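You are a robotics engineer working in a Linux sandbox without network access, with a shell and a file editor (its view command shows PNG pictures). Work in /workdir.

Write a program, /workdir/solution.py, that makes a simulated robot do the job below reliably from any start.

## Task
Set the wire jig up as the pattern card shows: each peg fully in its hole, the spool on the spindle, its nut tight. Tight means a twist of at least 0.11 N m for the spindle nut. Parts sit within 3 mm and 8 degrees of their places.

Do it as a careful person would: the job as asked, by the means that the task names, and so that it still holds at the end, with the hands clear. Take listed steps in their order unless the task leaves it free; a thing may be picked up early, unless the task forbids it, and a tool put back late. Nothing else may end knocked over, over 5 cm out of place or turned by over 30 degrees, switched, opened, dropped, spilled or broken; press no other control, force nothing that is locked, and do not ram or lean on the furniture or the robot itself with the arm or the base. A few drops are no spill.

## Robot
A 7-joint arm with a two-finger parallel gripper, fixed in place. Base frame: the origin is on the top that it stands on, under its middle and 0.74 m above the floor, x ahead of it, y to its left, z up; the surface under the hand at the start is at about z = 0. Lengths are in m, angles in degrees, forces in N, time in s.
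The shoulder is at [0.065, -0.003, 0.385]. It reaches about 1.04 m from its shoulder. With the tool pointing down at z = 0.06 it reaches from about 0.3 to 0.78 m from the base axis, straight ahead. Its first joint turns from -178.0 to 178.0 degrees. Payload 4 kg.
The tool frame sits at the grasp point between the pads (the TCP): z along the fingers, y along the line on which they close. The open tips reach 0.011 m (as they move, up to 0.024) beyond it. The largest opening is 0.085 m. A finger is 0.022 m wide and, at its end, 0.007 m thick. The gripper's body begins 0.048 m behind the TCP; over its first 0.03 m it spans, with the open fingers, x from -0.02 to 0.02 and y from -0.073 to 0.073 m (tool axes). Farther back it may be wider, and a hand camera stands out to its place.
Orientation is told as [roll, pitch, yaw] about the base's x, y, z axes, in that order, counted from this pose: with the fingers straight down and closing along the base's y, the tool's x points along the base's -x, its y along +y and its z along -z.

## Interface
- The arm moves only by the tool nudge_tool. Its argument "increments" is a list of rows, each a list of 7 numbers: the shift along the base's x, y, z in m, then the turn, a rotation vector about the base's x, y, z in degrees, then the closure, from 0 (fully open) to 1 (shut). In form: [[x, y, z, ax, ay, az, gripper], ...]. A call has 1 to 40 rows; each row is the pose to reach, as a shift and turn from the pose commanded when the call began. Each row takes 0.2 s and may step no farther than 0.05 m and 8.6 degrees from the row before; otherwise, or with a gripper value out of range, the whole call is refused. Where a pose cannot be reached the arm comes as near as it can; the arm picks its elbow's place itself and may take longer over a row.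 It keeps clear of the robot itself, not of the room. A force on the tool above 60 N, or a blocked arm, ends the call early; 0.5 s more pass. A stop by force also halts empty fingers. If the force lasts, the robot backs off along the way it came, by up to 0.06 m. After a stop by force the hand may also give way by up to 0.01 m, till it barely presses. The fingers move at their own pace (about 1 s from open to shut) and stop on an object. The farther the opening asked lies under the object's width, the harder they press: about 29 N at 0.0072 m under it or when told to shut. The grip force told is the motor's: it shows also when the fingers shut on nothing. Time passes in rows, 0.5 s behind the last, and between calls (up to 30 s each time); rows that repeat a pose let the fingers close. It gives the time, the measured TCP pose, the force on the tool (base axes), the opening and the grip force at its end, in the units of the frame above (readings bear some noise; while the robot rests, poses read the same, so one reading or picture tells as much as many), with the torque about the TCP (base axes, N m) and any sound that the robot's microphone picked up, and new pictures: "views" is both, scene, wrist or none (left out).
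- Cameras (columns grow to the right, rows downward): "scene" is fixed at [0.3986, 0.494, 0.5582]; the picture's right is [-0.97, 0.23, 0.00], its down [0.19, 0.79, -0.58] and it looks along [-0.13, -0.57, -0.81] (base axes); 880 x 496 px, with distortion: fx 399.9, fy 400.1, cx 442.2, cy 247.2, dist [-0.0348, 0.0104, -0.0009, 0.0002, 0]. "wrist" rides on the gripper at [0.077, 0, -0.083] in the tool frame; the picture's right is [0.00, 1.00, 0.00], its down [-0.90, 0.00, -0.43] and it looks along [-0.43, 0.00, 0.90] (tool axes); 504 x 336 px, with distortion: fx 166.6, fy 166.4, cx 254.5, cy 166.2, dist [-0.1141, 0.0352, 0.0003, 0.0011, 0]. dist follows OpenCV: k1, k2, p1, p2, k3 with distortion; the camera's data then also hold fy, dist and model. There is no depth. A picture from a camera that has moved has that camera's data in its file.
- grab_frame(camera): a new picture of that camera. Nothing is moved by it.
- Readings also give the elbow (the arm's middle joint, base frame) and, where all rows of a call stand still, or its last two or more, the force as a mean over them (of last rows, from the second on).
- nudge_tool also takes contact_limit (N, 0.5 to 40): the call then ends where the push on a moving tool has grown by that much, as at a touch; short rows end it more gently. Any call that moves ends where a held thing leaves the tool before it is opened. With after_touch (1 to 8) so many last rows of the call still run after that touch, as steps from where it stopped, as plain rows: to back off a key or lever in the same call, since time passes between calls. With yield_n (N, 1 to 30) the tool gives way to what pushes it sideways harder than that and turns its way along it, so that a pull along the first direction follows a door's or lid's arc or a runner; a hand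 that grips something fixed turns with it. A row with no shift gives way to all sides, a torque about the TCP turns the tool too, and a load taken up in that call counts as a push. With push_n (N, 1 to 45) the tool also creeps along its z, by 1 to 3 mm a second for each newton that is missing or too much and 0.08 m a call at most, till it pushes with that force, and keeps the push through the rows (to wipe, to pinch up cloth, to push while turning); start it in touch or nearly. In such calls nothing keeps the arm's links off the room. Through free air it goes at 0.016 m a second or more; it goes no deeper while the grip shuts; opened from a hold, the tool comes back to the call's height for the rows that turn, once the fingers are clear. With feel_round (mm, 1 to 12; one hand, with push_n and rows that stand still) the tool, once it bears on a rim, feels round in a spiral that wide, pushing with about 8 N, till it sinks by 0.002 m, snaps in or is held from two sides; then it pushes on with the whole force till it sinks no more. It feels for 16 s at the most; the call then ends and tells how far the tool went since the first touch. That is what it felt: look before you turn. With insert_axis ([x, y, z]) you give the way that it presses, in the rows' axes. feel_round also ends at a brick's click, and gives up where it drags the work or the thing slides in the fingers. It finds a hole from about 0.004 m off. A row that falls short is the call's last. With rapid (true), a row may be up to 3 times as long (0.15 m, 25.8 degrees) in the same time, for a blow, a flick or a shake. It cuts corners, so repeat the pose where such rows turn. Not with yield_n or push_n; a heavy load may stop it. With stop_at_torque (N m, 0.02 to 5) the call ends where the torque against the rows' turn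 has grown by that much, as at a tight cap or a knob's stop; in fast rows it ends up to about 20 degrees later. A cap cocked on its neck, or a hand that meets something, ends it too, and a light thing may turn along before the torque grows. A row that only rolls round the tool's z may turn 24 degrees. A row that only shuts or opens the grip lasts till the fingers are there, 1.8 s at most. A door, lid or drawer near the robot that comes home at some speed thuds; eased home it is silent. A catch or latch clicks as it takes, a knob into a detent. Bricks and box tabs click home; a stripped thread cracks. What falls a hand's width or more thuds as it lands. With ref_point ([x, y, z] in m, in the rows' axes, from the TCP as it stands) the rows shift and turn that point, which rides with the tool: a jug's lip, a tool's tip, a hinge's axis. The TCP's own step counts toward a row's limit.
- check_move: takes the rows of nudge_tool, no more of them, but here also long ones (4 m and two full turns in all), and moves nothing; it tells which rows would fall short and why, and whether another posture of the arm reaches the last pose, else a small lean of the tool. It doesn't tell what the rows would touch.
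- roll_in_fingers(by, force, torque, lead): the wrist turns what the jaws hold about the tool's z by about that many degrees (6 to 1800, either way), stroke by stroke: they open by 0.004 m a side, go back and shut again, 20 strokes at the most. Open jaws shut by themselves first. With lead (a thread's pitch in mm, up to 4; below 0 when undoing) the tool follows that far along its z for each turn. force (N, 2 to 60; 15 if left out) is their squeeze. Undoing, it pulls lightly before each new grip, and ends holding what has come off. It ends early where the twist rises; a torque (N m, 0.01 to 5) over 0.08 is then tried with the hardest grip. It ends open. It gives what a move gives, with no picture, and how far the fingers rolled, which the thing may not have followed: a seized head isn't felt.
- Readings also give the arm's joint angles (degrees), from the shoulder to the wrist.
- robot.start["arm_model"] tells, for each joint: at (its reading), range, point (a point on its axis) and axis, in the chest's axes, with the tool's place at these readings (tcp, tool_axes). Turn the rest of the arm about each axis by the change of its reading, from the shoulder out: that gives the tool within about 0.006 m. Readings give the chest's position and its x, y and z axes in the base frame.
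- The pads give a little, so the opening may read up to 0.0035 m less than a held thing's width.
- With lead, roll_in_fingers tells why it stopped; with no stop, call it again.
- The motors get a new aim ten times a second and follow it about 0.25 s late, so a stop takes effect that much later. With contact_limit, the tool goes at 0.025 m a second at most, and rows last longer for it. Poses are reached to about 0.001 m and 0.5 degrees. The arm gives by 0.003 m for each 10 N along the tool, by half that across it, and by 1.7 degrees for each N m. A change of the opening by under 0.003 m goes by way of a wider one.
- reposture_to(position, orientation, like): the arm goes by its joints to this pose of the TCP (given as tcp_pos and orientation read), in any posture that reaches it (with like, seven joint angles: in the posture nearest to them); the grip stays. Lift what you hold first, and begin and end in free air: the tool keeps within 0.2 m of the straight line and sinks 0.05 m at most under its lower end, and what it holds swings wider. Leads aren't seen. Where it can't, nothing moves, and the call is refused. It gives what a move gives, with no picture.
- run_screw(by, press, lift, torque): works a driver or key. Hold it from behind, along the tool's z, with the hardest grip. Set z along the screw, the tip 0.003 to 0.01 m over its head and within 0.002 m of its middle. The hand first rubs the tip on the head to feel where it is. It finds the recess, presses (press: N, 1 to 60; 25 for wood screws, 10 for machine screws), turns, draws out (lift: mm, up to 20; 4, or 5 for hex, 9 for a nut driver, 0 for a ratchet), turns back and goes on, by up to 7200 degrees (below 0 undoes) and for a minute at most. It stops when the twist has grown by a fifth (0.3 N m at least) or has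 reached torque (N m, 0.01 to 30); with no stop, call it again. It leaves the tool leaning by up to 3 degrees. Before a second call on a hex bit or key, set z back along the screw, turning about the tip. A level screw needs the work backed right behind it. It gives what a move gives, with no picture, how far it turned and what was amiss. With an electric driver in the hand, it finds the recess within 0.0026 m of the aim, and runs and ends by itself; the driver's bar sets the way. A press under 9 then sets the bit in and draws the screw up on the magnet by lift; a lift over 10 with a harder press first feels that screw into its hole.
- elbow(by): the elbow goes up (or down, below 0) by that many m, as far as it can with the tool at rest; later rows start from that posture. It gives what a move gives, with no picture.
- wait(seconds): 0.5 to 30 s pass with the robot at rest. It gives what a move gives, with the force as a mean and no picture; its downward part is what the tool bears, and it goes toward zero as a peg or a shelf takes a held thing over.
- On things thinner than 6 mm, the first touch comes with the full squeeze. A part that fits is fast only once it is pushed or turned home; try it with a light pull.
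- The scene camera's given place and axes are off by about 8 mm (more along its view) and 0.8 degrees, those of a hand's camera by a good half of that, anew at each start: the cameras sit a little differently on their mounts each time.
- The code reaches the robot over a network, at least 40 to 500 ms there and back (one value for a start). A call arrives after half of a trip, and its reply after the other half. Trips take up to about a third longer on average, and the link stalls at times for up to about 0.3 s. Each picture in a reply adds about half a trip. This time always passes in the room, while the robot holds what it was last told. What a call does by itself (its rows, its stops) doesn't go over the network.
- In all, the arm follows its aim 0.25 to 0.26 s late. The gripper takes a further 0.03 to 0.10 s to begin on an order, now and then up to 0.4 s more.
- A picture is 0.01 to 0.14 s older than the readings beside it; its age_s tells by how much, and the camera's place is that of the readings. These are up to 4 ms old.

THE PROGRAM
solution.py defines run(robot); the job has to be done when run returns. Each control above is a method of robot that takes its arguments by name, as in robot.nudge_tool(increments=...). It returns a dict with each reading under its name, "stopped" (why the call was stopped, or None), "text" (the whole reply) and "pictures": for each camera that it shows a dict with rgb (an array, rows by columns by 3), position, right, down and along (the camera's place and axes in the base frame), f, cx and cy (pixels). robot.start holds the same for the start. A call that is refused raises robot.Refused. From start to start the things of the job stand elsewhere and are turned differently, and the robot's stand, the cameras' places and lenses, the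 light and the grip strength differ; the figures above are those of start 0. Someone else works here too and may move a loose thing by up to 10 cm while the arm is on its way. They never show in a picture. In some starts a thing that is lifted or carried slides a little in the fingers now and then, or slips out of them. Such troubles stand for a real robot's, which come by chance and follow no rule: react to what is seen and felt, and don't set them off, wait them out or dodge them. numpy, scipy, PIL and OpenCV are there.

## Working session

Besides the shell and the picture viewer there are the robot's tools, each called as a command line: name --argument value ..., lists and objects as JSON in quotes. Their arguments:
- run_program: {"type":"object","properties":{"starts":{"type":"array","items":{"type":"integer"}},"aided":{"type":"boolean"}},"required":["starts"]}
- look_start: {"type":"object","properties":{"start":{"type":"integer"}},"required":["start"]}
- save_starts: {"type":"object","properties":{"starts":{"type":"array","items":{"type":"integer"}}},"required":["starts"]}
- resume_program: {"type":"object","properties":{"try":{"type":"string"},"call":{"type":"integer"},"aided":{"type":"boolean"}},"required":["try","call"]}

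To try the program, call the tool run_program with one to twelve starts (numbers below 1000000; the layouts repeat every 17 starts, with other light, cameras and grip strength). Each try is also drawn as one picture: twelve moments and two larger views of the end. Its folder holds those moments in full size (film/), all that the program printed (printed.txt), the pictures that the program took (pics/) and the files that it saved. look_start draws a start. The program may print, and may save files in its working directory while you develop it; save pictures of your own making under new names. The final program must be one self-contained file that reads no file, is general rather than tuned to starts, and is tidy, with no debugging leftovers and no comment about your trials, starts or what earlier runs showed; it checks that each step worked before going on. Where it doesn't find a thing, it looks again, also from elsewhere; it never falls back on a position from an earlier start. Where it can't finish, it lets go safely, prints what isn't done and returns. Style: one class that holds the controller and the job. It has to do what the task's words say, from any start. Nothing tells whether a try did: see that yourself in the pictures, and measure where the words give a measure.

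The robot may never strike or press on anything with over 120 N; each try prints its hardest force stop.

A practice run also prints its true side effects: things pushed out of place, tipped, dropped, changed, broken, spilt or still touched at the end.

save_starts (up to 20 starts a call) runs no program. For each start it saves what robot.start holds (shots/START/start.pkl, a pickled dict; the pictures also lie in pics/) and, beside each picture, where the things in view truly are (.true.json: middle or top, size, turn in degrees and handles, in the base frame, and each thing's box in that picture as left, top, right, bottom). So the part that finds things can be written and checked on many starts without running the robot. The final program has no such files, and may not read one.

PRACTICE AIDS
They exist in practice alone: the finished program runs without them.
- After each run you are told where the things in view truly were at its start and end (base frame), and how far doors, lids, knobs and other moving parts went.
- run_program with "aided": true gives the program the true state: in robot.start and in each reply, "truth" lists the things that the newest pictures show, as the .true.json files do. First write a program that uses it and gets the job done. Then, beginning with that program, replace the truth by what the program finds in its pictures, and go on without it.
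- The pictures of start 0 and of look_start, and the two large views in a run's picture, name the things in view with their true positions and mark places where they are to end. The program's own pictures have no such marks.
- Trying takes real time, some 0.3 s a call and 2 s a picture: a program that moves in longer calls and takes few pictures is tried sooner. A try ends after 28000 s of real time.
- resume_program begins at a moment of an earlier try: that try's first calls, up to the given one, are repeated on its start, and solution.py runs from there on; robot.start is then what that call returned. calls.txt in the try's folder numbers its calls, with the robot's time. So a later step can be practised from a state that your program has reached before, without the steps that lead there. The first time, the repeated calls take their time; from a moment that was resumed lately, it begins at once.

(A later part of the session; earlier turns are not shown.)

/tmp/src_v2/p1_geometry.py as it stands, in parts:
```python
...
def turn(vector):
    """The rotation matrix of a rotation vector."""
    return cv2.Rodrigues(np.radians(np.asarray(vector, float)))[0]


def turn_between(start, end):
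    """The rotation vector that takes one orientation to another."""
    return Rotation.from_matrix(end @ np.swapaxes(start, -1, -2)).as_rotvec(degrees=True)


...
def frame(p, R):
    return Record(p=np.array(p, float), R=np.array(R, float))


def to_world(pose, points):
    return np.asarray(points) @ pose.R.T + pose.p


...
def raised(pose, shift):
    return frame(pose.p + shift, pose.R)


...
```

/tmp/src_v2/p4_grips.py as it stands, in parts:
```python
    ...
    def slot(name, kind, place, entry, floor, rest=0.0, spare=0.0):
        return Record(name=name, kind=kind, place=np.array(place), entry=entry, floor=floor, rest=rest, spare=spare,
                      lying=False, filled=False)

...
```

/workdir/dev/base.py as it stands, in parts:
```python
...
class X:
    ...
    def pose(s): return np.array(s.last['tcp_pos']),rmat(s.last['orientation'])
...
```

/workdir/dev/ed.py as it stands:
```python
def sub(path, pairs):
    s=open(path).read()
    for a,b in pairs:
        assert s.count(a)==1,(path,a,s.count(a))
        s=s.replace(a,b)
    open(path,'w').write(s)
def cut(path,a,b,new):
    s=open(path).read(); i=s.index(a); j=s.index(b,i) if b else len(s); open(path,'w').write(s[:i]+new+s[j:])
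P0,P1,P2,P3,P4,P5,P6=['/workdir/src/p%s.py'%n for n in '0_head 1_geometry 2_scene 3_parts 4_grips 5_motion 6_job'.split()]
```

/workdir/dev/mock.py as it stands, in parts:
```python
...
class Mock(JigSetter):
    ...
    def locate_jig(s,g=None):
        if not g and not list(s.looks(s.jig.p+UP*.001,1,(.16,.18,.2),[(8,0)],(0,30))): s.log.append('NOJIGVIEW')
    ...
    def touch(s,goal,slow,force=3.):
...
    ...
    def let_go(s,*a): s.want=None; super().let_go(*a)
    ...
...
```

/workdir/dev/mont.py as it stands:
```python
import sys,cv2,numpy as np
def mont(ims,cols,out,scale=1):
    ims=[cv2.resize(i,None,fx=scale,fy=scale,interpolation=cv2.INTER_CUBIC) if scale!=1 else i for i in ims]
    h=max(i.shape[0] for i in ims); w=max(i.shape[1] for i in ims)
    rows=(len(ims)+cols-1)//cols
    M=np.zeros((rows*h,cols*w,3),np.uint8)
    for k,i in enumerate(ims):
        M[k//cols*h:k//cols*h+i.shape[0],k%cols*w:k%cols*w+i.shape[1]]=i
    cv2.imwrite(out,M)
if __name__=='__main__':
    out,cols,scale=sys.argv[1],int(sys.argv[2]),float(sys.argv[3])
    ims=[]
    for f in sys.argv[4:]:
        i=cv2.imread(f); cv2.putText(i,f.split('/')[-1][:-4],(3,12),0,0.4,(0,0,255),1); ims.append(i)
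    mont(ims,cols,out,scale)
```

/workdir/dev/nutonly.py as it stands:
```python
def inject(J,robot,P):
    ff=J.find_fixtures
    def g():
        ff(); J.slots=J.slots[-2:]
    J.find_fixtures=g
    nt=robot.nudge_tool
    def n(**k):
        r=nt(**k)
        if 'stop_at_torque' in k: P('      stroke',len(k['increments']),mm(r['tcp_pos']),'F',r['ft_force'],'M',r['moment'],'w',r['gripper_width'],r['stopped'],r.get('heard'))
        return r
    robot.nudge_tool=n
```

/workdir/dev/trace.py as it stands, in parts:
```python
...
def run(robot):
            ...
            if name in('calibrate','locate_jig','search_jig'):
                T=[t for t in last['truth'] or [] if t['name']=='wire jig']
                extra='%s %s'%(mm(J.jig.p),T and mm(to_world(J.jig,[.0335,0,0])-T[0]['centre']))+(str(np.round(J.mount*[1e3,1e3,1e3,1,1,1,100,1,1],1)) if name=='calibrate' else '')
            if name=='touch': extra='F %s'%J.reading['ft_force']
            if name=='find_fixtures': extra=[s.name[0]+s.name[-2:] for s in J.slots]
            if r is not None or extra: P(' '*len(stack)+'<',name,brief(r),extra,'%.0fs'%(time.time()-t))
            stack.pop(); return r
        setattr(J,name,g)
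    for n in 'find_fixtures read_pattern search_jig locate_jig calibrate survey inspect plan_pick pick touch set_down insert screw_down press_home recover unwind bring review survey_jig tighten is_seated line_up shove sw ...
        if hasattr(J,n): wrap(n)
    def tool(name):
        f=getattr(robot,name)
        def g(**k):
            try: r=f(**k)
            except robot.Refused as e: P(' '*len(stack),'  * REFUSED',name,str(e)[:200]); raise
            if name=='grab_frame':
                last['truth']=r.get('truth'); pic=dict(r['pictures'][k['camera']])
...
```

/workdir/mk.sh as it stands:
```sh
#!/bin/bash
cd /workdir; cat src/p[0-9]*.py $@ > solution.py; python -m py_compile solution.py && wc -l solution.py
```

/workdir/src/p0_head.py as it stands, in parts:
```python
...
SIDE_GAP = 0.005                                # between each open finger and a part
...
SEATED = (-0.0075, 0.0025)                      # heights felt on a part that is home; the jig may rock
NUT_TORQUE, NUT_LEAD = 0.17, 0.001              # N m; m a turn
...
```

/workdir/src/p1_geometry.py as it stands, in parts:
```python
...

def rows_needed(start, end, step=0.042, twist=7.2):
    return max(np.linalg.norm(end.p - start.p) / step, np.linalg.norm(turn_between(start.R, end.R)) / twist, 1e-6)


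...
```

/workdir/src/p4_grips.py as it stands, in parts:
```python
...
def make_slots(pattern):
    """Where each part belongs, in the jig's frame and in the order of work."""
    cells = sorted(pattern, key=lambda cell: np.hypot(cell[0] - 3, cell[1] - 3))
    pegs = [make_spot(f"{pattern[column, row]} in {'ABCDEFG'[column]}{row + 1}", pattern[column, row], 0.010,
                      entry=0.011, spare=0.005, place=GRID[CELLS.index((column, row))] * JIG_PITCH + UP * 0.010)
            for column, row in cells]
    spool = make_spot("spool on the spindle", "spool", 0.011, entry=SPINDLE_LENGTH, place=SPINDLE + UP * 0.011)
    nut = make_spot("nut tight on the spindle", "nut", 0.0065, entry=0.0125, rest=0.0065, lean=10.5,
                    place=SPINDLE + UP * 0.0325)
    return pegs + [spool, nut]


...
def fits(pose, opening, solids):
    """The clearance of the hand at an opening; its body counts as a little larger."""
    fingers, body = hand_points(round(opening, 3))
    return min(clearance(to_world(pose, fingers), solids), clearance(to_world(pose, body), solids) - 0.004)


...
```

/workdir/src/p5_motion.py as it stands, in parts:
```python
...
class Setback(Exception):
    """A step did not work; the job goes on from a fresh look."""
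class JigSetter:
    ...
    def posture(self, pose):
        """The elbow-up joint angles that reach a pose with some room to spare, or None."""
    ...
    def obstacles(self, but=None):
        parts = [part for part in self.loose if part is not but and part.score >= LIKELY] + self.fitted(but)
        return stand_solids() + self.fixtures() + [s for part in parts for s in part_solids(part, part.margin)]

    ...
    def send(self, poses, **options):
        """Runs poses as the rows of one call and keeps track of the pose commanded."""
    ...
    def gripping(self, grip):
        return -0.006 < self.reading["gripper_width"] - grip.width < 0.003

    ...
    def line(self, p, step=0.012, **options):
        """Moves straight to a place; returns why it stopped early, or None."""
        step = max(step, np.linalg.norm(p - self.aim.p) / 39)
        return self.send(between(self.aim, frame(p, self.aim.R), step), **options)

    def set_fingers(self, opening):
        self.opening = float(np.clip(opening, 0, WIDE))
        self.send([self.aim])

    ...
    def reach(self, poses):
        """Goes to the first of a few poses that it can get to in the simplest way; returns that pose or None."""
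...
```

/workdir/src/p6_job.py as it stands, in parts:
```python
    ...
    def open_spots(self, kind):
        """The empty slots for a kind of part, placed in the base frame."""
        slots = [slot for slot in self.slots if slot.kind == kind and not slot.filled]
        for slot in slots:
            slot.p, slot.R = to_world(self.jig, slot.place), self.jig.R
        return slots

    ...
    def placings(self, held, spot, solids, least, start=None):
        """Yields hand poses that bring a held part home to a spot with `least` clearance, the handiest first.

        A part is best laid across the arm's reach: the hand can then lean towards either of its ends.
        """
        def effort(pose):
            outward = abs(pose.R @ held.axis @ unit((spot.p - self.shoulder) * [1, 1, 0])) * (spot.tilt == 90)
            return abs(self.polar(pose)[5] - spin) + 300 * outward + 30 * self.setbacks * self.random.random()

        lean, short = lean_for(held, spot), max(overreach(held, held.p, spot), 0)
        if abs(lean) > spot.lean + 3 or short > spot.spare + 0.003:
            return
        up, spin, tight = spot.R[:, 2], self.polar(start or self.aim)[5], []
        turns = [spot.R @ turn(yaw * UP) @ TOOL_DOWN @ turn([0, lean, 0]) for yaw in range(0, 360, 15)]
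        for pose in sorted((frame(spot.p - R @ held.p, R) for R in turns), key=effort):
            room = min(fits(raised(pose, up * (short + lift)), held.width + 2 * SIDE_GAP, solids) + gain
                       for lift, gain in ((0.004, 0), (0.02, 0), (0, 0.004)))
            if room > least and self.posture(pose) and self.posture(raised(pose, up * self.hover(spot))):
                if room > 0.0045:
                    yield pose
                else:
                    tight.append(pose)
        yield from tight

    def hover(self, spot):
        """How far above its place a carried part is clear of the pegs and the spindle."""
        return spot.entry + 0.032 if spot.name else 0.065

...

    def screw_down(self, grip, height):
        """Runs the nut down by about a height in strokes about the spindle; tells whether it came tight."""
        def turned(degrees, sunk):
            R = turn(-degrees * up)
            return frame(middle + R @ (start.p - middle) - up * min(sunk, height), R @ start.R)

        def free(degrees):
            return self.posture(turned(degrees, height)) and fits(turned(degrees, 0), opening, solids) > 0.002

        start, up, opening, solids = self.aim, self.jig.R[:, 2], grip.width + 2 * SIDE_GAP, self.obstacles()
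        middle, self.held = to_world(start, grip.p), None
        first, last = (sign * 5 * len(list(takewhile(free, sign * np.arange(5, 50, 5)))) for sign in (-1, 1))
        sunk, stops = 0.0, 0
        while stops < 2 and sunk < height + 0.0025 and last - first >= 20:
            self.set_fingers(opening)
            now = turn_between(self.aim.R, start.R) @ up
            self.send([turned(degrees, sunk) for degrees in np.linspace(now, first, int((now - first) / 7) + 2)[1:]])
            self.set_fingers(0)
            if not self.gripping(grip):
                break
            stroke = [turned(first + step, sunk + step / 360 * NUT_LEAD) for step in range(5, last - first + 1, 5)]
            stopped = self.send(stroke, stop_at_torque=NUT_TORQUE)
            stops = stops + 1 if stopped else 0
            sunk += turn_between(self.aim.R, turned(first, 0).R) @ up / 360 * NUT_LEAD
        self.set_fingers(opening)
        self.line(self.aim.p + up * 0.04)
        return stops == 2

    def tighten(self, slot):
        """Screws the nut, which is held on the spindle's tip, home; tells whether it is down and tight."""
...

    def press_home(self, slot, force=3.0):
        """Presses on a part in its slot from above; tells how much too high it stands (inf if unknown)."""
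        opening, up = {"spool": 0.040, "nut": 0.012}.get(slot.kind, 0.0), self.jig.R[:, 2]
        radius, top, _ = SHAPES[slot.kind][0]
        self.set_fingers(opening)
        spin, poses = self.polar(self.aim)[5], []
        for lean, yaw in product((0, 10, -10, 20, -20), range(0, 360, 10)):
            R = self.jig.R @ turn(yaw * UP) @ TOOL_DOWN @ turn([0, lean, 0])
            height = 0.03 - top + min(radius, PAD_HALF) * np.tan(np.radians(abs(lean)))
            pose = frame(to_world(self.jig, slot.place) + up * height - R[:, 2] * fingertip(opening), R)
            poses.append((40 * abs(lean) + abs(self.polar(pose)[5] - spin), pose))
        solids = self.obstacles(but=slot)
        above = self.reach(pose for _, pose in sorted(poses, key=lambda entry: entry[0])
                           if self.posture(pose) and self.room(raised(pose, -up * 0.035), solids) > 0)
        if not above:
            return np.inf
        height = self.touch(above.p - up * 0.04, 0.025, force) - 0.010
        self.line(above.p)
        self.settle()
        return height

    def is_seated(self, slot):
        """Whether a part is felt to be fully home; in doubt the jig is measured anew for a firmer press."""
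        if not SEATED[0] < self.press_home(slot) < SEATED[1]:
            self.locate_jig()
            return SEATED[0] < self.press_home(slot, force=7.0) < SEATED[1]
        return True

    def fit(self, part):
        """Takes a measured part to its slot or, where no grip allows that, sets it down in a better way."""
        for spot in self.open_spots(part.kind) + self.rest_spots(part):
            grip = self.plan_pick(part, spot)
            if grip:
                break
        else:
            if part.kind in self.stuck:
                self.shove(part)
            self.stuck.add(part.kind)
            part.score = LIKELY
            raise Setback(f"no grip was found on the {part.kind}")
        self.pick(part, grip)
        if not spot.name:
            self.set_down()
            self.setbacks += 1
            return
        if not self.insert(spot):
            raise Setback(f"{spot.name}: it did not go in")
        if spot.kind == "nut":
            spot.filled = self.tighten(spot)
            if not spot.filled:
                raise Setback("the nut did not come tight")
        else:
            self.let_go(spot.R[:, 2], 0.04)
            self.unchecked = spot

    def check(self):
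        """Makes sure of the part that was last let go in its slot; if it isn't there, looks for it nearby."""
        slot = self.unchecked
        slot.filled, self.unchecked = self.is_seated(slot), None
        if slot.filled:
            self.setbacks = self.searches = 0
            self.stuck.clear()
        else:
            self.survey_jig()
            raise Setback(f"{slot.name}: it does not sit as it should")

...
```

```bash
cd /workdir && cat dev/lib.py; tail -60 runs/016_start127/log.txt | cut -c1-220; ls runs/016_start127 runs/016_start127/film
```

```text
import sys,pickle,glob,json,time,os
import numpy as np
sys.path.insert(0,'/workdir/dev')
from mont import mont as _mont
np.set_printoptions(precision=3,suppress=True,linewidth=200)
exec(''.join(open(f).read() for f in sorted(glob.glob('/workdir/src/p[0-9]*.py'))))
BT={0:(.478,.144,-135),1:(.478,.144,-135),2:(.443,.109,-135),3:(.49,.064,180),4:(.513,.18,-135),5:(.513,.18,-135),6:(.407,.144,-135),7:(.61,.236,0),8:(.44,-.136,180),9:(.44,.214,180),10:(.407,.215,-135),11:(.49,.164,180),12:(.61,.236,0),13:(.443,.25,-135),14:(.44,.214,180),15:(.478,.144,-135),16:(.61,.236,0)}
def true_board(s): b=BT[s%17]; return frame([b[0],b[1],0],turn(b[2]*UP))
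def show(ims,cols,scale=1,out='/tmp/m.png'):
    ims=[np.clip(i,0,255).astype(np.uint8) for i in ims]
    _mont([np.ascontiguousarray(i[...,::-1]) if i.ndim==3 else np.dstack([i]*3) for i in ims],cols,out,scale)
def label(im,t):
    im=np.ascontiguousarray(np.clip(im,0,255).astype(np.uint8)); cv2.putText(im,str(t),(2,12),0,.4,(255,0,0),1); return im
def upright(o): return np.ascontiguousarray(np.rot90(o))
RUNS={int(d.split('start')[1]):d for d in sorted(glob.glob('/workdir/runs/00[789]_*'))}
def load(s): return pickle.load(open(RUNS[s]+'/log.pkl','rb'))
def views(D,tag,mount=np.zeros(9)): return [make_view(x['pic'],mount,x['width']) for x in D['log'] if x['tag']==tag and x['cam']=='wrist']
def truth(D,name): return [t for x in D['log'] for t in x['truth'] if t['name']==name]
def yaw_of(pose): return np.degrees(np.arctan2(pose.R[1,0],pose.R[0,0]))
def wrap(a): return (a+180)%360-180
CAL=pickle.load(open('/workdir/dev/cal.pkl','rb')) if os.path.exists('/workdir/dev/cal.pkl') else {}
def part_sets(s,D=None):
    D=D or load(s); m=CAL[s]['mount']; tags=[]
    for x in D['log']:
        if isinstance(x['tag'],tuple) and x['tag'] not in tags: tags.append(x['tag'])
    for tag in tags:
        ts=[t for x in D['log'] if x['tag']==tag for t in x['truth'] if np.linalg.norm(np.array(t['centre'])-tag[1])<.002]
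        yield tag,(ts[0] if len(ts)>=3 else None),views(D,tag,m)
def crop(v,p,half=.03,n=150,img=None):
    c=project(v,p); r=half/np.linalg.norm(v.p-p)*166/max(to_local(v,p)[2]/np.linalg.norm(v.p-p),.3)**1.3
    M=np.array([[n/2/r,0,n/2-c[0]*n/2/r],[0,n/2/r,n/2-c[1]*n/2/r]])
    return cv2.warpAffine(v.rgb if img is None else img,M,(n,n),flags=cv2.INTER_CUBIC),M
NAMES={'copper spool':'spool','spindle nut':'nut'}
def true_parts(D,tags=('high','survey','scene','card')):
    out=[]
    for x in D['log']:
        if x['tag'] in tags:
            for t in x['truth']:
                n=NAMES.get(t['name'],t['name'])
                if n in SHAPES and not any(o['kind']==n and np.linalg.norm(o['c']-t['centre'])<.004 for o in out): out.append(dict(kind=n,c=np.array(t['centre']),tilt=t['tilt'],yaw=t['yaw']))
    return out
def env(s):
    c=CAL[s]; b=c['board']
    back=[card_solid(c['card'])]+jig_solids(c['jig'])[:2]+stand_solids()[:2]+wall_solids(b)
    return b,back,board_solids(b)+jig_solids(c['jig'])
def centre_of(p):
    sh=SHAPES[p.kind]; return p.p+p.axis*(sh[0][1]+sh[-1][2])/2
def draw(v,part,half=.03,n=150):
    im,M=crop(v,part.p,half,n); im=np.ascontiguousarray(np.clip(im,0,255).astype(np.uint8))
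    for piece in SHAPES[part.kind]:
        for u in project(v,outline(piece,v.p,part.p[None],part.axis[None])[0]).reshape(-1,2):
            x,y=M@[*u,1]
            if 0<=x<n-1 and 0<=y<n-1: im[int(round(y)),int(round(x))]=(255,0,255)
    return im
def runlog(d):
    D=pickle.load(open(glob.glob('/workdir/runs/'+d+'*')[0]+'/log.pkl','rb'))
    for x in D['snaps']:
        x['view']=lambda x=x,m=None: make_view(dict(x['pic'],rgb=cv2.imdecode(x['pic']['rgb'],1)),x['mount'] if m is None else m,x['width'])
    return D
def rebuilt(D,start=18):
    J=JigSetter(Record(start=pickle.load(open('/workdir/dev/parts.pkl','rb'))[start]['start']))
    J.board,J.card,J.jig,J.mount,J.slots=[D[k] for k in('board','card','jig','mount','slots')]; J.clutter=.03
    return J
    * elbow {'by': 0.3} [ 469.2 -222.6   93.1] F [0.7, -0.9, 0.2] q [-22.  65.  14.  66. -11.  81.   8.] None ('out of reach, approached as far as the arm can', 'row 1')
 < inspect brass peg[ 510.8 -245.2   21. ] 0.88 err [-0.2  0.8 -0.5] tilt 0/0 23s
 > inspect brass peg[ 746.7 -255.2   26. ] 0.66 @788/984
    * elbow {'by': 0.3} [ 674.8 -186.2   79.4] F [1.7, 1.0, 0.0] q [-14.  81.  23.  22. -23.  93. -52.] None ('out of reach, approached as far as the arm can', 'row 1')
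 < inspect brass peg[ 747.9 -253.9   21. ] 0.67 err [-1.1  1.1 -0.5] tilt 0/0 22s
 > locate_jig @803/1006
 < locate_jig None [378.8  -5.6  30.9] [-0.2  1.6 -1.3] 8s
 > survey @813/1014
    * elbow {'by': 0.3} [395.8  43.9 103.7] F [-0.1, 0.9, -0.3] q [ 17.  38.  13. 128. -28.  16. -89.] None ('out of reach, approached as far as the arm can', 'row 1')
    * elbow {'by': 0.3} [ 34.  160.2 290. ] F [0.0, 0.9, 0.1] q [ 41.  10. -28. 131. -15.  64. -47.] None ('out of reach, approached as far as the arm can', 'row 1')
    * elbow {'by': 0.3} [482.  -36.9 235.3] F [0.0, -0.2, 0.1] q [ 15.  21.  23. 121. -14.  25. -77.] None ('out of reach, approached as far as the arm can', 'row 1')
    * elbow {'by': 0.3} [353.7 -43.  239.6] F [-0.4, -0.2, -0.6] q [ 13.  14.  26. 128.  -9.  39. -75.] None ('out of reach, approached as far as the arm can', 'row 1')
    * elbow {'by': 0.3} [226.3  52.2 223.7] F [-0.4, 0.1, -1.1] q [  57.   12.   31.  140.    3.   42. -138.] None ('out of reach, approached as far as the arm can', 'row 1')
    * elbow {'by': 0.3} [ -43.7 -116.7  229.8] F [-0.3, -0.1, 0.2] q [-109.   11.   29.  140.   -7.   46. -129.] None ('out of reach, approached as far as the arm can', 'row 1')
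 < survey None l0.82 l0.76 m0.77 m0.72 b0.62 b0.58 79s
 > survey_jig @876/1093
    * elbow {'by': 0.3} [433.2  45.2  89.7] F [0.1, 0.4, -0.2] q [   2.   57.   -4.   89.    0.   64. -114.] None ('out of reach, approached as far as the arm can', 'row 1')
 > inspect brass peg[ 748.7 -255.2   14. ] 0.62 @905/1118
 < inspect brass peg[ 749.  -253.9   21. ] 0.71 err [ 0.   1.1 -0.5] tilt 0/0 19s
 > inspect brass peg[ 689.6 -170.6   22. ] 0.58 @919/1137
    * elbow {'by': 0.3} [ 677.7 -109.4   78.7] F [0.0, 0.2, 0.2] q [-28.  58. -11.  92. -50.  18. -28.] None ('out of reach, approached as far as the arm can', 'row 1')
 < inspect brass peg[ 688.7 -164.6   23.2] 0.92 err [-0.8  1.  -0.7] tilt 58/60 19s
 > locate_jig @935/1156
    * elbow {'by': 0.3} [738.6 -65.9  66.3] F [0.2, 0.1, 0.2] q [  -3.   72.    9.   45.   -9.   64. -141.] None ('out of reach, approached as far as the arm can', 'row 1')
 < locate_jig None [379.1  -6.1  31.1] [ 0.1  1.1 -1.1] 8s
 > survey @944/1164
 < survey None l0.75 l0.72 m0.78 m0.71 b0.67 b0.65 38s
 > survey_jig @969/1202
    * elbow {'by': 0.3} [ 170.1 -236.5  190.9] F [-0.1, 0.3, 0.1] q [ -46.   18.   23.  138.  -16.   26. -122.] None ('out of reach, approached as far as the arm can', 'row 1')
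 > inspect brass peg[ 510.8 -244.7   18. ] 0.67 @988/1222
 < inspect brass peg[ 511.2 -244.8   21. ] 0.86 err [ 0.2  1.2 -0.5] tilt 0/0 17s
 > inspect brass peg[ 689.7 -166.6   22. ] 0.65 @999/1239
    * elbow {'by': 0.3} [675.  -70.   70.1] F [0.1, 0.5, -0.2] q [-27.  59. -16.  94. -48.  13. -57.] None ('out of reach, approached as far as the arm can', 'row 1')
 < inspect brass peg[ 689.1 -165.3   23.5] 0.99 err [-0.3  0.3 -0.5] tilt 57/60 19s
 > locate_jig @1015/1258
    * elbow {'by': 0.3} [739.2 -79.7  74.4] F [0.0, -0.3, -0.1] q [ -11.   71.    8.   47.  -25.   64. -125.] None ('out of reach, approached as far as the arm can', 'row 1')
 < locate_jig None [379.   -6.3  31. ] [-0.1  1.  -1.1] 8s
 > survey @1024/1266
    * elbow {'by': 0.3} [ 36.4 160.  291.9] F [0.4, 0.4, -0.3] q [ 25.  13. -46. 130. -11.  64. -53.] None ('out of reach, approached as far as the arm can', 'row 1')
    * elbow {'by': 0.3} [225.6  53.  219.7] F [-0.5, 0.0, -0.7] q [  62.   14.   37.  140.    1.   41. -136.] None ('out of reach, approached as far as the arm can', 'row 1')
    * elbow {'by': 0.3} [ -48.3 -118.6  231.7] F [-0.4, 0.2, 0.6] q [ -93.   13.   49.  139.  -11.   48. -121.] None ('out of reach, approached as far as the arm can', 'row 1')
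    * elbow {'by': 0.3} [ -18.9 -299.3  230.6] F [0.4, 0.0, -0.3] q [ -89.   26.   23.  114.  -12.   58. -128.] None ('out of reach, approached as far as the arm can', 'row 1')
 < survey None l0.83 l0.76 m0.75 m0.73 b0.61 b0.55 80s
 > survey_jig @1088/1346
 > inspect brass peg[ 689.6 -168.6   22. ] 0.61 @1117/1370
 < inspect brass peg[ 689.3 -164.7   22.8] 0.94 err [-0.2  1.  -1. ] tilt 59/60 16s
 > inspect brass peg[ 748.7 -255.2   14. ] 0.55 @1129/1386
    * elbow {'by': 0.3} [ 733.6 -149.9   78.8] F [-0.6, 1.6, -0.6] q [-22.  61.  -2.  80. -50.  24. -67.] None ('out of reach, approached as far as the arm can', 'row 1')
 < inspect brass peg[ 748.8 -254.2   21. ] 0.97 err [-0.2  0.8 -0.5] tilt 0/0 21s
 > locate_jig @1144/1408
 < locate_jig None [379.   -6.2  31.1] [-0.   1.1 -1.1] 9s
 > survey @1155/1416
    * elbow {'by': 0.3} [404.1  14.5 119.3] F [-0.3, -0.5, -0.1] q [-24.  38. -22. 136. -62.  -1. -66.] None ('out of reach, approached as far as the arm can', 'row 1')
    * elbow {'by': 0.3} [230.7  70.  176.6] F [0.7, -0.9, -0.1] q [  25.   23.   11.  139.  -12.   34. -134.] None ('out of reach, approached as far as the arm can', 'row 1')
 < survey None l0.76 l0.71 m0.78 m0.73 b0.68 b0.63 37s
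 > survey_jig @1181/1453
    * elbow {'by': 0.3} [ 168.3 -236.7  193.7] F [0.1, -0.6, -0.1] q [ -41.   18.   31.  138.  -20.   27. -116.] None ('out of reach, approached as far as the arm can', 'row 1')
    * elbow {'by': 0.3} [406.   44.  103.7] F [0.7, 0.2, 0.2] q [  36.   40.   23.  134.  -25.    2. -131.] None ('out of reach, approached as far as the arm can', 'row 1')
 > recover @1201/1473
END 1205.8 1476
runs/016_start127:
calls.txt
film
film.png
log.pkl
log.txt
pics
printed.txt
solution.py

runs/016_start127/film:
00_0s.png
01_39s.png
02_72s.png
03_128s.png
04_188s.png
05_284s.png
06_360s.png
07_505s.png
08_713s.png
09_944s.png
10_1048s.png
11_1206s.png
```

```bash
cd /workdir && cat dev/mock.py; grep -n stroke runs/016_start116/log.txt | cut -c1-240 | tail -12;  grep -n stroke runs/016_start102/log.txt | cut -c1-240 | tail -5; grep -n stroke runs/016_start108/log.txt | cut -c1-240 | tail -5
```

```text
"""kinematic Monte-Carlo of the planner: python dev/mock.py seed0 seed1"""
import os; os.environ['OMP_NUM_THREADS']=os.environ['OPENBLAS_NUM_THREADS']='1'
exec(open('/workdir/dev/lib.py').read())
cv2.setNumThreads(1)
A=pickle.load(open('/workdir/dev/parts.pkl','rb'))
PAT={(1,2):PEGS[0],(5,2):PEGS[0],(1,5):PEGS[1],(5,5):PEGS[1],(2,0):PEGS[2],(4,0):PEGS[2],(3,2):PEGS[2],(3,4):PEGS[2],(3,6):PEGS[2]}
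POOL={k:[Record(kind=k,p=to_local(CAL[s]['board'],p.p),axis=p.axis@CAL[s]['board'].R) for s in CAL for p in A[s]['parts'] if p.kind==k] for k in SHAPES}
def layout(seed):
    r=np.random.default_rng(seed); s=r.choice(list(CAL)); c=CAL[s]; b=c['board']
    card=c['card']
    for _ in range(1000):
        y=r.uniform(-.16,.03); tilt=4.5*(y<-.1); R=b.R@turn([tilt,0,0])@turn(r.uniform(0,360)*UP)
        mid=to_world(b,[r.uniform(0,.1),y,.034-.003*(tilt>0)]); jig=frame(mid-R[:,0]*.0335,R)
        if min(gap_to(so,to_world(jig,mesh([-.083,.15],[-.083,.083],[-.01]))).min() for so in stand_solids())>.02: break
    parts=[]; fixed=jig_solids(jig)+stand_solids()+[card_solid(card)]
    for k in list(PAT.values())+['spool','nut']:
        for _ in range(1000):
            q=POOL[k][r.integers(len(POOL[k]))]; p=Record(kind=k,p=to_world(b,q.p),axis=b.R@q.axis,margin=.0015,score=r.uniform(.6,1))
            u=r.random()
            if u<.3:
                loc=np.r_[r.uniform(-.36,.33),r.uniform(-.2,.17),0]; on=abs(loc[0])<.29 and abs(loc[1])<.095
                way=r.choice(3,p=[.6,.2,.2] if k in PEGS else [.1,.8,.1]); a=r.uniform(0,6.3)
                p.axis=[np.array([np.cos(a),np.sin(a),0]),-UP,UP][way]; h=[SHAPES[k][0][0],SHAPES[k][-1][2],-SHAPES[k][0][1]][way]
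                p.p=to_world(b,loc)+UP*(h+.012*on)
                if clearance(part_points(p)+UP*.0005,board_solids(b))<0: continue
            if np.hypot(*p.p[:2])<.94 and clearance(part_points(p)+UP*.001,fixed+[so for o in parts for so in part_solids(o)],far=.001)>=0.0005: parts.append(p); break
    return s,b,card,jig,parts
class Refused(Exception): pass
class Mock(JigSetter):
    def __init__(s,seed):
        n,b,card,jig,parts=layout(seed); start=dict(A[n]['start'])
        super().__init__(Record(start=start,Refused=Refused,nudge_tool=s.nudge,reposture_to=s.rep,elbow=s.elb))
        s.n,s.board,s.card,s.jig,s.loose,s.slots,s.clutter=n,b,card,jig,parts,make_slots(PAT),.03
        s.log=[]; s.want=None; s.truth=list(parts); s.reps=0
        h=s.from_polar([.45,20,HIGH,0,0,0]); s.put(h,s.posture(h)); s.aim=h
    def put(s,pose,q,w=None):
        s.reading=dict(s.reading,tcp_pos=pose.p,orientation=Rotation.from_matrix(pose.R@TOOL_DOWN).as_euler('xyz',degrees=True),stopped=None); s.reading['joint angles']=list(q)
        if w is not None: s.reading['gripper_width']=w
        return s.reading
    def ik(s,poses,q):
        q=np.array(q,float)
        for pose in poses:
            for _ in range(3):
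                j,a,t=s.skeleton(q); Jm=np.hstack([np.cross(a,t.p-j),a]).T; e=np.r_[pose.p-t.p,np.radians(turn_between(t.R,pose.R))]
                q+=np.degrees(Jm.T@np.linalg.solve(Jm@Jm.T+1e-4*np.eye(6),e))
        if np.any(q<s.arm.limits[0]) or np.any(q>s.arm.limits[1]): s.log.append('LIMIT%s'%np.round(q))
        return q
    def nudge(s,increments,**k):
        poses=[frame(s.aim.p+r[:3],turn(r[3:6])@s.aim.R) for r in increments]; w=(1-increments[-1][6])*WIDE
        return s.put(poses[-1],s.ik(poses,s.reading['joint angles']),max(w,s.want.width) if s.want and w==0 else w)
    def rep(s,position,orientation,like):
        s.reps+=1; pose=frame(position,Rotation.from_euler('xyz',orientation,degrees=True).as_matrix()@TOOL_DOWN); return s.put(pose,s.ik([pose],like))
    def elb(s,by):
        q=np.array(s.reading['joint angles']); pose=s.measured()
        for _ in range(20):
            j,a,t=s.skeleton(q); n=np.linalg.svd(np.hstack([np.cross(a,t.p-j),a]).T)[2][-1]
            if abs(q[2])<10: break
            q2=s.ik([pose],q-4*n*np.sign(n[2]*q[2]))
            if not s.arm_clear(q2): break
            q=q2
        return s.put(pose,q)
    def snap(s): return Record(p=to_world(s.aim,CAMERA))
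    def locate_jig(s,g=None):
        if not g and not list(s.looks(s.jig.p+UP*.001,1,(.16,.18,.2),[(8,0)],(0,30))): s.log.append('NOJIGVIEW')
    def survey(s,wide=False): s.loose=list(s.truth); s.log.append('survey')
    def survey_jig(s): pass
    def review(s): pass
    def inspect(s,rough):
        s.set_fingers(WIDE); spots = [(22, 0), (18, 30), (18, -30), (-8, 28), (-8, -28), (0, 0)]
        n=len(list(s.looks(rough.p, 3, (0.125, 0.145, 0.17, 0.2), spots, (15, 48))))
        if n<3: s.log.append('views%d'%n)
        if n<2: s.loose=[p for p in s.loose if p is not rough]; return None
        rough.margin=.0015; return rough
    def touch(s,goal,slow,force=3.):
        short={.008:0,.012:0,.002:0,.014:.006,.025:.01,.02:.05}.get(slow,.004); super().touch(goal-unit(goal-s.aim.p)*short,slow); return short
    def pick(s,part,grip):
        s.want=grip; s.log.append('%s%.0f>%.0f'%(part.kind[0],angle(part.axis,-UP),pitch_of(grip.axis)))
        try: super().pick(part,grip); s.truth=[p for p in s.truth if p is not part]
        except Setback: s.want=None; raise
    def shove(s,part):
        p=part.p; super().shove(part); s.log.append('SHOVE%.0f'%(1e3*np.linalg.norm(part.p-p)))
        low=part_points(part); sup=s.supports()
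        while clearance(part_points(part),sup)>.0012: part.p=part.p-UP*.001
    def swing_to(s,g):
        n=s.reps; r=super().swing_to(g)
        if s.held and s.reps>n: s.log.append('SWING')
        return r
    def let_go(s,*a): s.want=None; super().let_go(*a)
    def set_down(s): super().set_down(); s.truth.append(s.loose[-1]); s.log[-1]+='*'
    def screw_down(s,g,h): s.held=s.want=None; s.line(s.aim.p+s.jig.R[:,2]*.04); return True
seen_at=lambda *a:1; slide_of=lambda *a:np.zeros(3)
def trial(seed):
    global print
    J=Mock(seed); t=time.time(); pr=print; print=lambda x:J.log.append('['+x.replace('Setback: ','')[:70]+']')
    try: J.run()
    finally: print=pr
    ok=not J.missing(); sp=to_world(J.jig,SPINDLE)
    print('OK ' if ok else 'BAD',seed,'L%d'%(J.n%17),'%.0fs'%(time.time()-t),'spindle r %.2f'%np.hypot(*sp[:2]),'reps',J.reps,' '.join(J.log[:-1] if ok else J.log),flush=True)
    return J
if __name__=='__main__' and len(sys.argv)>2:
    for seed in range(int(sys.argv[1]),int(sys.argv[2])): trial(seed)
def why(J,part):
    print('part',part.kind,part.p,part.axis,'board',to_local(J.board,part.p),'jig',to_local(J.jig,part.p),'r',J.polar(frame(part.p,TOOL_DOWN))[0])
    print(' gaps',[(np.round(to_local(J.board,so.p),3),np.round(so.half,3),round(gap_to(so,part_points(part)).min(),4)) for so in J.obstacles(but=part) if gap_to(so,part_points(part)).min()<.04])
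    solids=J.obstacles(but=part); nearby=[so for so in solids if gap_to(so,part.p)<.06]
    for spot in J.open_spots(part.kind)[:1]+J.rest_spots(part):
        n=[0]*6
        for R,skew in hand_turns(part,spot.tilt==90):
            g=grip_for(part,R,skew)
            if abs(lean_for(g,spot))>=spot.lean or g.opening>=WIDE: continue
            n[0]+=1
            if not J.posture(frame(part.p-R[:,2]*.02,R)): continue
            n[1]+=1; pl=best_place(g,part,R,spot,nearby)
            if not pl: continue
            n[2]+=1; g.p=pl[1]; pose=frame(part.p-R@g.p,R); way=unit(UP-R[:,1]*R[2,1])
            if min(fits(raised(pose,way*l),g.opening,solids) for l in (0,.008,.02,.04))<.0008: continue
            n[3]+=1
            if not J.posture(pose) or not J.posture(raised(pose,way*max(.075-part.p[2],.045)/way[2])): continue
            n[4]+=1; n[5]+=bool(next(J.placings(g,spot,solids,.003),None))
        print('  ',spot.name,spot.tilt,'lean/posture/place/room/posture/placing',n)
93:      stroke 18 [335.2 371.4  79.1] F [1.9, 1.6, 0.1] M [0.0, 0.0, 0.0] w 0.0246 None None
94:      stroke 18 [335.  371.6  79.1] F [-1.4, -0.8, 2.7] M [-0.1, 0.07, 0.03] w 0.025 None None
95:      stroke 18 [335.  371.4  78.7] F [1.0, -0.9, 0.3] M [-0.04, 0.02, 0.03] w 0.0246 None None
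96:      stroke 18 [334.5 372.   77.8] F [-2.5, -0.5, 0.6] M [0.03, 0.13, 0.02] w 0.0246 None None
97:      stroke 18 [335.1 371.6  78.3] F [-3.2, -0.1, -0.3] M [-0.01, 0.02, 0.01] w 0.0249 None None
98:      stroke 18 [335.5 371.7  78.7] F [-0.8, -1.2, 0.4] M [-0.04, -0.01, -0.02] w 0.0248 None None
99:      stroke 18 [335.2 371.6  77.9] F [0.3, -0.2, 1.0] M [-0.03, -0.02, 0.04] w 0.0245 None None
100:      stroke 18 [335.5 371.4  77.9] F [2.7, 1.6, -0.4] M [-0.03, 0.02, 0.01] w 0.0245 None None
101:      stroke 18 [335.2 371.5  77.1] F [-2.5, 0.5, -0.2] M [0.0, 0.02, 0.0] w 0.0244 None None
102:      stroke 18 [335.4 371.5  77.1] F [1.3, -0.9, 0.2] M [-0.01, 0.0, -0.01] w 0.0243 None None
104:      stroke 18 [334.8 372.5  76.7] F [0.1, -0.2, -0.6] M [-0.02, 0.02, -0.16] w 0.0245 stopped in row 17: the torque grew by the amount asked; the commanded pose is now the measured one None
106:      stroke 18 [331.1 376.1  75.6] F [0.1, 0.2, 0.6] M [0.0, 0.08, -0.17] w 0.0236 stopped in row 3: the torque grew by the amount asked; the commanded pose is now the measured one None
93:      stroke 18 [409.7  48.3  76.5] F [0.6, -2.3, -0.2] M [0.03, 0.06, 0.02] w 0.0248 None None
94:      stroke 18 [409.8  48.6  76.4] F [-0.2, -1.0, 0.5] M [-0.05, 0.0, 0.01] w 0.0252 None None
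95:      stroke 18 [409.9  48.8  75.9] F [-0.8, -0.5, -0.5] M [0.02, 0.07, 0.07] w 0.0245 None None
97:      stroke 18 [409.8  48.7  75.9] F [-1.1, -0.5, -0.3] M [-0.02, 0.02, -0.13] w 0.0244 stopped in row 4: the torque grew by the amount asked; the commanded pose is now the measured one None
99:      stroke 18 [410.3  48.6  74.9] F [-0.4, -0.6, -0.8] M [0.0, 0.0, -0.04] w 0.0237 stopped in row 3: the torque grew by the amount asked; the commanded pose is now the measured one None
114:      stroke 18 [214.3 282.7  66.8] F [-0.4, 2.1, -0.3] M [-0.04, -0.01, -0.03] w 0.0243 None None
115:      stroke 18 [214.2 282.7  66.9] F [-1.0, -0.1, 0.1] M [0.03, -0.02, -0.02] w 0.0243 None None
116:      stroke 18 [214.5 282.7  65.9] F [-2.4, -1.1, 0.9] M [0.01, 0.14, -0.02] w 0.0241 None None
118:      stroke 18 [214.6 282.7  65.4] F [-1.6, 1.0, -0.9] M [0.03, 0.01, -0.15] w 0.024 stopped in row 18: the torque grew by the amount asked; the commanded pose is now the measured one None
120:      stroke 18 [215.6 282.6  66.6] F [-1.4, -0.2, 0.7] M [-0.02, 0.03, -0.05] w 0.0238 stopped in row 3: the torque grew by the amount asked; the commanded pose is now the measured one None
```

```bash
cd /workdir && grep -n -B28 -A22 'screw_down' runs/016_start127/log.txt | head -110 | cut -c1-200
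```

```text
88-  > bring tilt0 @302/422
89-  < bring pose[592.2  27.7  23.5][ -46.   30. -123.]  4s
90-  > touch . 0.0140 @306/427
91-  < touch 0.0054 F [0.3, 0.2, 1.4] 4s
92- > inspect nut[584.4  12.9   8.4] 1.00 @313/433
93-    * elbow {'by': 0.3} [592.   26.6  84. ] F [-0.5, -0.7, 0.6] q [  26.   89.   28.   29.    9.  106. -135.] None ('out of reach, approached as far as the arm can', 'row 1')
94- < inspect nut[583.8  13.7   9. ] 0.90 err [-0.2  0.7 -0. ] tilt 0/0 22s
95- > plan_pick nut[583.8  13.7   9. ] 0.90 nut tight on the spindle @326/455
96- < plan_pick nut[ 0.   0.  21.7] 0.00  2s
97- > pick nut[583.8  13.7   9. ] 0.90 nut[ 0.   0.  21.7] 0.00 @326/457
98-    * elbow {'by': 0.3} [607.1  36.9  89.8] F [0.3, 0.5, -0.4] q [-24.  67. -11.  75. -36.  62. -64.] None ('out of reach, approached as far as the arm can', 'row 1')
99-    snap 35
100-    seen_at 0.80 nut
101-  > touch . 0.0080 @338/468
102-  < touch 0.0001 F [0.4, 0.6, 0.3] 3s
103- < pick None held [ 0.7  0.  22.2] pitch -10 w 0.0243 16s
104- > insert nut tight on the spindle @346/473
105-  > line_up nut tight on the spindle @346/473
106-   > bring nut tight on the spindle @346/473
107-   < bring pose[278.8 -59.5  77.4][  0.   8. 152.]  7s
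108-     snap 36 in hand err [ 1.2 -1.2  0.5] tilt 5/4
109-   > locate_jig pose[234.1  -2.2 219.2][-15. -11.  48.] @353/482
110-   < locate_jig None [379.   -7.3  30.9] [-0.  -0.  -1.2] 1s
111-  < line_up True  10s
112-  > touch . 0.0245 @356/486
113-  < touch 0.0102 F [0.5, 0.3, -0.4] 5s
114- < insert True  17s
115- > tighten nut tight on the spindle @360/491
116:  > screw_down nut[ 0.7  0.  22.2] 0.00 0.0065 @360/491
117:  < screw_down False  3s
118-  > press_home nut tight on the spindle @363/493
119-     * elbow {'by': 0.3} [277.2 -56.2 125.4] F [-0.9, -0.3, 0.0] q [-30.  34. -20. 139.  33.  19. 117.] None ('out of reach, approached as far as the arm can', 'row 1')
120-   > touch . 0.0250 3.0000 @367/496
121-   < touch 0.0156 F [-0.2, -0.2, 0.4] 3s
122-  < press_home 0.0056  7s
123-  > locate_jig @372/500
124-  < locate_jig None [379.4  -6.5  30.8] [ 0.4  0.8 -1.3] 4s
125-    * elbow {'by': 0.3} [436.  -35.9 101.3] F [0.2, -0.3, 0.8] q [-11.  44.  -9. 112.  12.  33. 143.] None ('out of reach, approached as far as the arm can', 'row 1')
126-  > touch . 0.0120 @380/509
127-  < touch 0.0000 F [0.0, 0.1, -0.1] 3s
128:  > screw_down nut[ 0.7  0.  22.2] 0.00 0.0056 @384/512
129:  < screw_down False  2s
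130-  > press_home nut tight on the spindle @387/514
131-   > touch . 0.0250 3.0000 @389/516
132-   < touch 0.0162 F [1.0, -0.3, 0.8] 3s
133-  < press_home 0.0062  6s
134-  > locate_jig @394/520
135-  < locate_jig None [379.3  -6.   30.6] [ 0.3  1.3 -1.4] 5s
136-  > touch . 0.0120 @400/528
137-  < touch 0.0002 F [-0.1, -0.5, 0.6] 2s
138:  > screw_down nut[ 0.7  0.  22.2] 0.00 0.0062 @404/530
139:  < screw_down False  3s
140-  > press_home nut tight on the spindle @406/533
141-   > touch . 0.0250 3.0000 @409/535
142-   < touch 0.0161 F [-0.7, -0.1, -0.4] 3s
143-  < press_home 0.0061  6s
144-  > locate_jig @414/539
145-  < locate_jig None [378.9  -6.3  30.7] [-0.2  1.  -1.3] 5s
146-  > touch . 0.0120 @420/547
147-  < touch -0.0004 F [0.2, 1.2, 0.7] 3s
148:  > screw_down nut[ 0.7  0.  22.2] 0.00 0.0061 @424/549
149:  < screw_down False  3s
150-  > press_home nut tight on the spindle @428/552
151-   > touch . 0.0250 3.0000 @430/554
152-   < touch 0.0159 F [-0.2, 0.4, 0.2] 3s
153-  < press_home 0.0059  7s
154-  > locate_jig @435/558
155-  < locate_jig None [379.   -6.3  30.7] [-0.1  1.  -1.3] 4s
156-  > touch . 0.0120 @442/566
157-  < touch 0.0002 F [0.0, -0.2, -0.3] 2s
158- < tighten False  77s
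159- > recover @446/568
160- > inspect nut[ 622.8 -249.9    6. ] 0.42 @449/570
161-    * elbow {'by': 0.3} [ 694.6 -270.6   90.3] F [-0.3, 0.5, -0.2] q [ 0. 65. 13. 81. 66. 32. 58.] None ('out of reach, approached as far as the arm can', 'row 1')
162-    * elbow {'by': 0.3} [ 535.5 -290.2  142.3] F [-0.4, 0.2, 0.1] q [  0.  50.  18. 115. 107.  25.  17.] None ('out of reach, approached as far as the arm can', 'row 1')
163- > inspect brass peg[ 689.7 -166.6   22. ] 0.68 @467/598
164-    * elbow {'by': 0.3} [ 774.7 -195.    90. ] F [0.0, 0.3, 0.6] q [-10.  68. -11.  59.  51.  45.  94.] None ('out of reach, approached as far as the arm can', 'row 1')
165- < inspect brass peg[ 689.7 -165.1   24.2] 0.92 err [0.1 0.4 0. ] tilt 54/60 26s
166- > inspect brass peg[ 569.8 -149.3   30. ] 0.52 @486/623
167-    * elbow {'by': 0.3} [ 556.6 -236.6   97.6] F [-0.4, 0.0, 0.4] q [  6.  52.  30. 111.  77.  -1.  53.] None ('out of reach, approached as far as the arm can', 'row 1')
168- < inspect brass peg[ 570.3 -150.9   35.2] 0.93 err [ 0.4  0.4 -0.3] tilt 3/6 23s
169- > locate_jig @507/646
170- < locate_jig None [379.3  -6.4  30.9] [ 0.2  1.  -1.3] 6s
171- > survey @514/653
```

```bash
cd /workdir && rm -rf /tmp/src_v3 && cp -r src /tmp/src_v3 && cat > /tmp/e.py <<'EOF'
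exec(open('/workdir/dev/ed.py').read())
sub(P1,[('''def rows_needed(start''','''def swung(pose, pivot, degrees, sunk=0.0):
    """A pose turned clockwise about a pivot's z axis, and lowered along it."""
    R = turn(-degrees * pivot.R[:, 2])
    return frame(pivot.p + R @ (pose.p - pivot.p) - pivot.R[:, 2] * sunk, R @ pose.R)


def rows_needed(start''')])
sub(P4,[('lean=10.5','lean=20.5')])
sub(P6,[('''            if room > least and self.posture(pose) and self.posture(raised(pose, up * self.hover(spot))):
''','''            if (room > least and self.posture(pose) and self.posture(raised(pose, up * self.hover(spot)))
                    and (not spot.rest or np.ptp(self.free_arc(pose, spot, held, solids)) >= 55)):
'''),
('''    def hover(self, spot):''','''    def free_arc(self, pose, pivot, grip, solids):
        """From and to which angle the hand can swing about a pivot, with the fingers just open."""
        def free(degrees):
            there = swung(pose, pivot, degrees)
            return self.posture(there) and fits(there, grip.width + 2 * SIDE_GAP, solids) > 0.001

        return [sign * 5 * len(list(takewhile(free, sign * np.arange(5, 50, 5)))) for sign in (-1, 1)]

    def hover(self, spot):''')])
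cut(P6,'    def screw_down(self','    def press_home(','''    def screw_down(self, slot, height):
        """Runs the nut down by about a height in strokes about the spindle; tells whether it came tight.

        A stop by torque counts once a slow stroke with a fresh grip has met it too.
        """
        grip, start, up = slot.grip, self.aim, self.jig.R[:, 2]
        pivot, opening = frame(to_world(start, grip.p), self.jig.R), grip.width + 2 * SIDE_GAP
        first, last = self.free_arc(raised(start, -up * height), pivot, grip, self.obstacles(but=slot))
        sunk, stops = 0.0, 0
        while stops < 2 and sunk < height + 0.0025 and last - first >= 15:
            self.set_fingers(opening)
            now, depth = turn_between(self.aim.R, start.R) @ up, min(sunk, height)
            back = np.linspace(now, first, int(abs(now - first) / 7) + 2)[1:]
            self.send([swung(start, pivot, degrees, depth) for degrees in back])
            self.set_fingers(0)
            if not self.gripping(grip):
                break
            steps = np.linspace(0, 15, 11)[1:] if stops else np.arange(5, last - first + 1, 5)
            stroke = [swung(start, pivot, first + step, min(depth + step / 360 * NUT_LEAD, height)) for step in steps]
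            stops = stops + 1 if self.send(stroke, stop_at_torque=NUT_TORQUE) else 0
            sunk += (turn_between(self.aim.R, start.R) @ up - first) / 360 * NUT_LEAD
        self.set_fingers(opening)
        self.line(self.aim.p + up * 0.04)
        return stops == 2

    def is_tight(self, slot):
        """Whether the nut is down and tight; while it is felt on the spindle, it is screwed on further."""
        for _ in range(4):
            height = self.press_home(slot)
            if slot.tight and SEATED[0] < height < SEATED[1]:
                return True
            self.locate_jig()
            if height <= SEATED[0]:
                break
            if height < slot.entry:
                self.open_spots(slot.kind)
                self.set_fingers(slot.grip.opening)
                height, up = max(height, 0), self.jig.R[:, 2]
                poses = self.placings(slot.grip, slot, self.obstacles(but=slot), 0.0015)
                above = self.reach(raised(pose, up * 0.04) for pose in poses)
                if above and self.touch(above.p + up * (height - 0.04), 0.012) < 0.003:
                    slot.tight = self.screw_down(slot, height)
        return False

''')
sub(P6,[('''        if spot.kind == "nut":
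            spot.filled = self.tighten(spot)
            if not spot.filled:
                raise Setback("the nut did not come tight")
        else:
            self.let_go(spot.R[:, 2], 0.04)
            self.unchecked = spot
''','''        self.unchecked = spot
        if spot.kind == "nut":
            spot.grip, spot.tight, self.held = grip, False, None
            spot.tight = self.screw_down(spot, spot.rest)
        else:
            self.let_go(spot.R[:, 2], 0.04)
'''),
('''        slot.filled, self.unchecked = self.is_seated(slot), None
''','''        slot.filled = self.is_tight(slot) if slot.kind == "nut" else self.is_seated(slot)
        self.unchecked = None
''')])
sub('/workdir/dev/mock.py',[("    def screw_down(s,g,h): s.held=s.want=None; s.line(s.aim.p+s.jig.R[:,2]*.04); return True",
"""    def screw_down(s,slot,h):
        s.log.append('arc%d'%np.ptp(s.free_arc(s.aim,frame(to_world(s.aim,slot.grip.p),s.jig.R),slot.grip,s.obstacles(but=slot))))
        s.held=s.want=None; s.line(s.aim.p+s.jig.R[:,2]*.04); return True""")])
sub('/workdir/dev/trace.py',[(' tighten is_seated',' is_tight is_seated')])
EOF
python /tmp/e.py && ./mk.sh dev/trace.py dev/nutonly.py && (timeout 560 python dev/mock.py 100 104 & timeout 560 python dev/mock.py 104 108; wait)
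```

```text
1815 solution.py
OK  104 L11 68s spindle r 0.49 reps 1 b0>-10 b0>-10 m90>-55 b0>0 l0>0 b0>-10 l180>125* l90>40 m90>-55 b0>0 s2>0 n0>10 arc90
OK  100 L12 121s spindle r 0.63 reps 0 l180>-130* l90>-45 l0>0 m90>-90* m90>-55 b0>0 b0>0 b0>0 b0>-10 m49>-10 b90>90* b90>-50 s0>-20 n90>-125* n90>-55* n0>0 arc90
OK  105 L4 65s spindle r 0.50 reps 0 m49>10 m0>-20 l90>-110* l90>-55 b0>-10 b0>-10 l0>0 b0>10 b6>0 b0>-20 s0>0 n0>0 arc90
OK  101 L4 86s spindle r 0.40 reps 0 b4>-0 m90>55 m90>-55 b6>-0 b180>180* b180>-135* b90>-45 l0>-10 l0>-20 b0>-10 b0>0 s0>0 n0>10 arc90
OK  106 L8 119s spindle r 0.36 reps 0 l90>50 b0>0 b0>0 m90>90* m90>30 b90>110* b90>45 m90>-90* m90>45 b0>0 b0>0 l90>45 s4>10 n90>-40* n0>-0 arc90
OK  107 L3 106s spindle r 0.52 reps 0 b0>0 l0>10 m0>-10 m0>0 b0>0 l180>-125* l90>-40 b0>10 b90>90* b90>40 b90>0* b90>-45 s180>-135* s90>-50 n0>20 arc90
```

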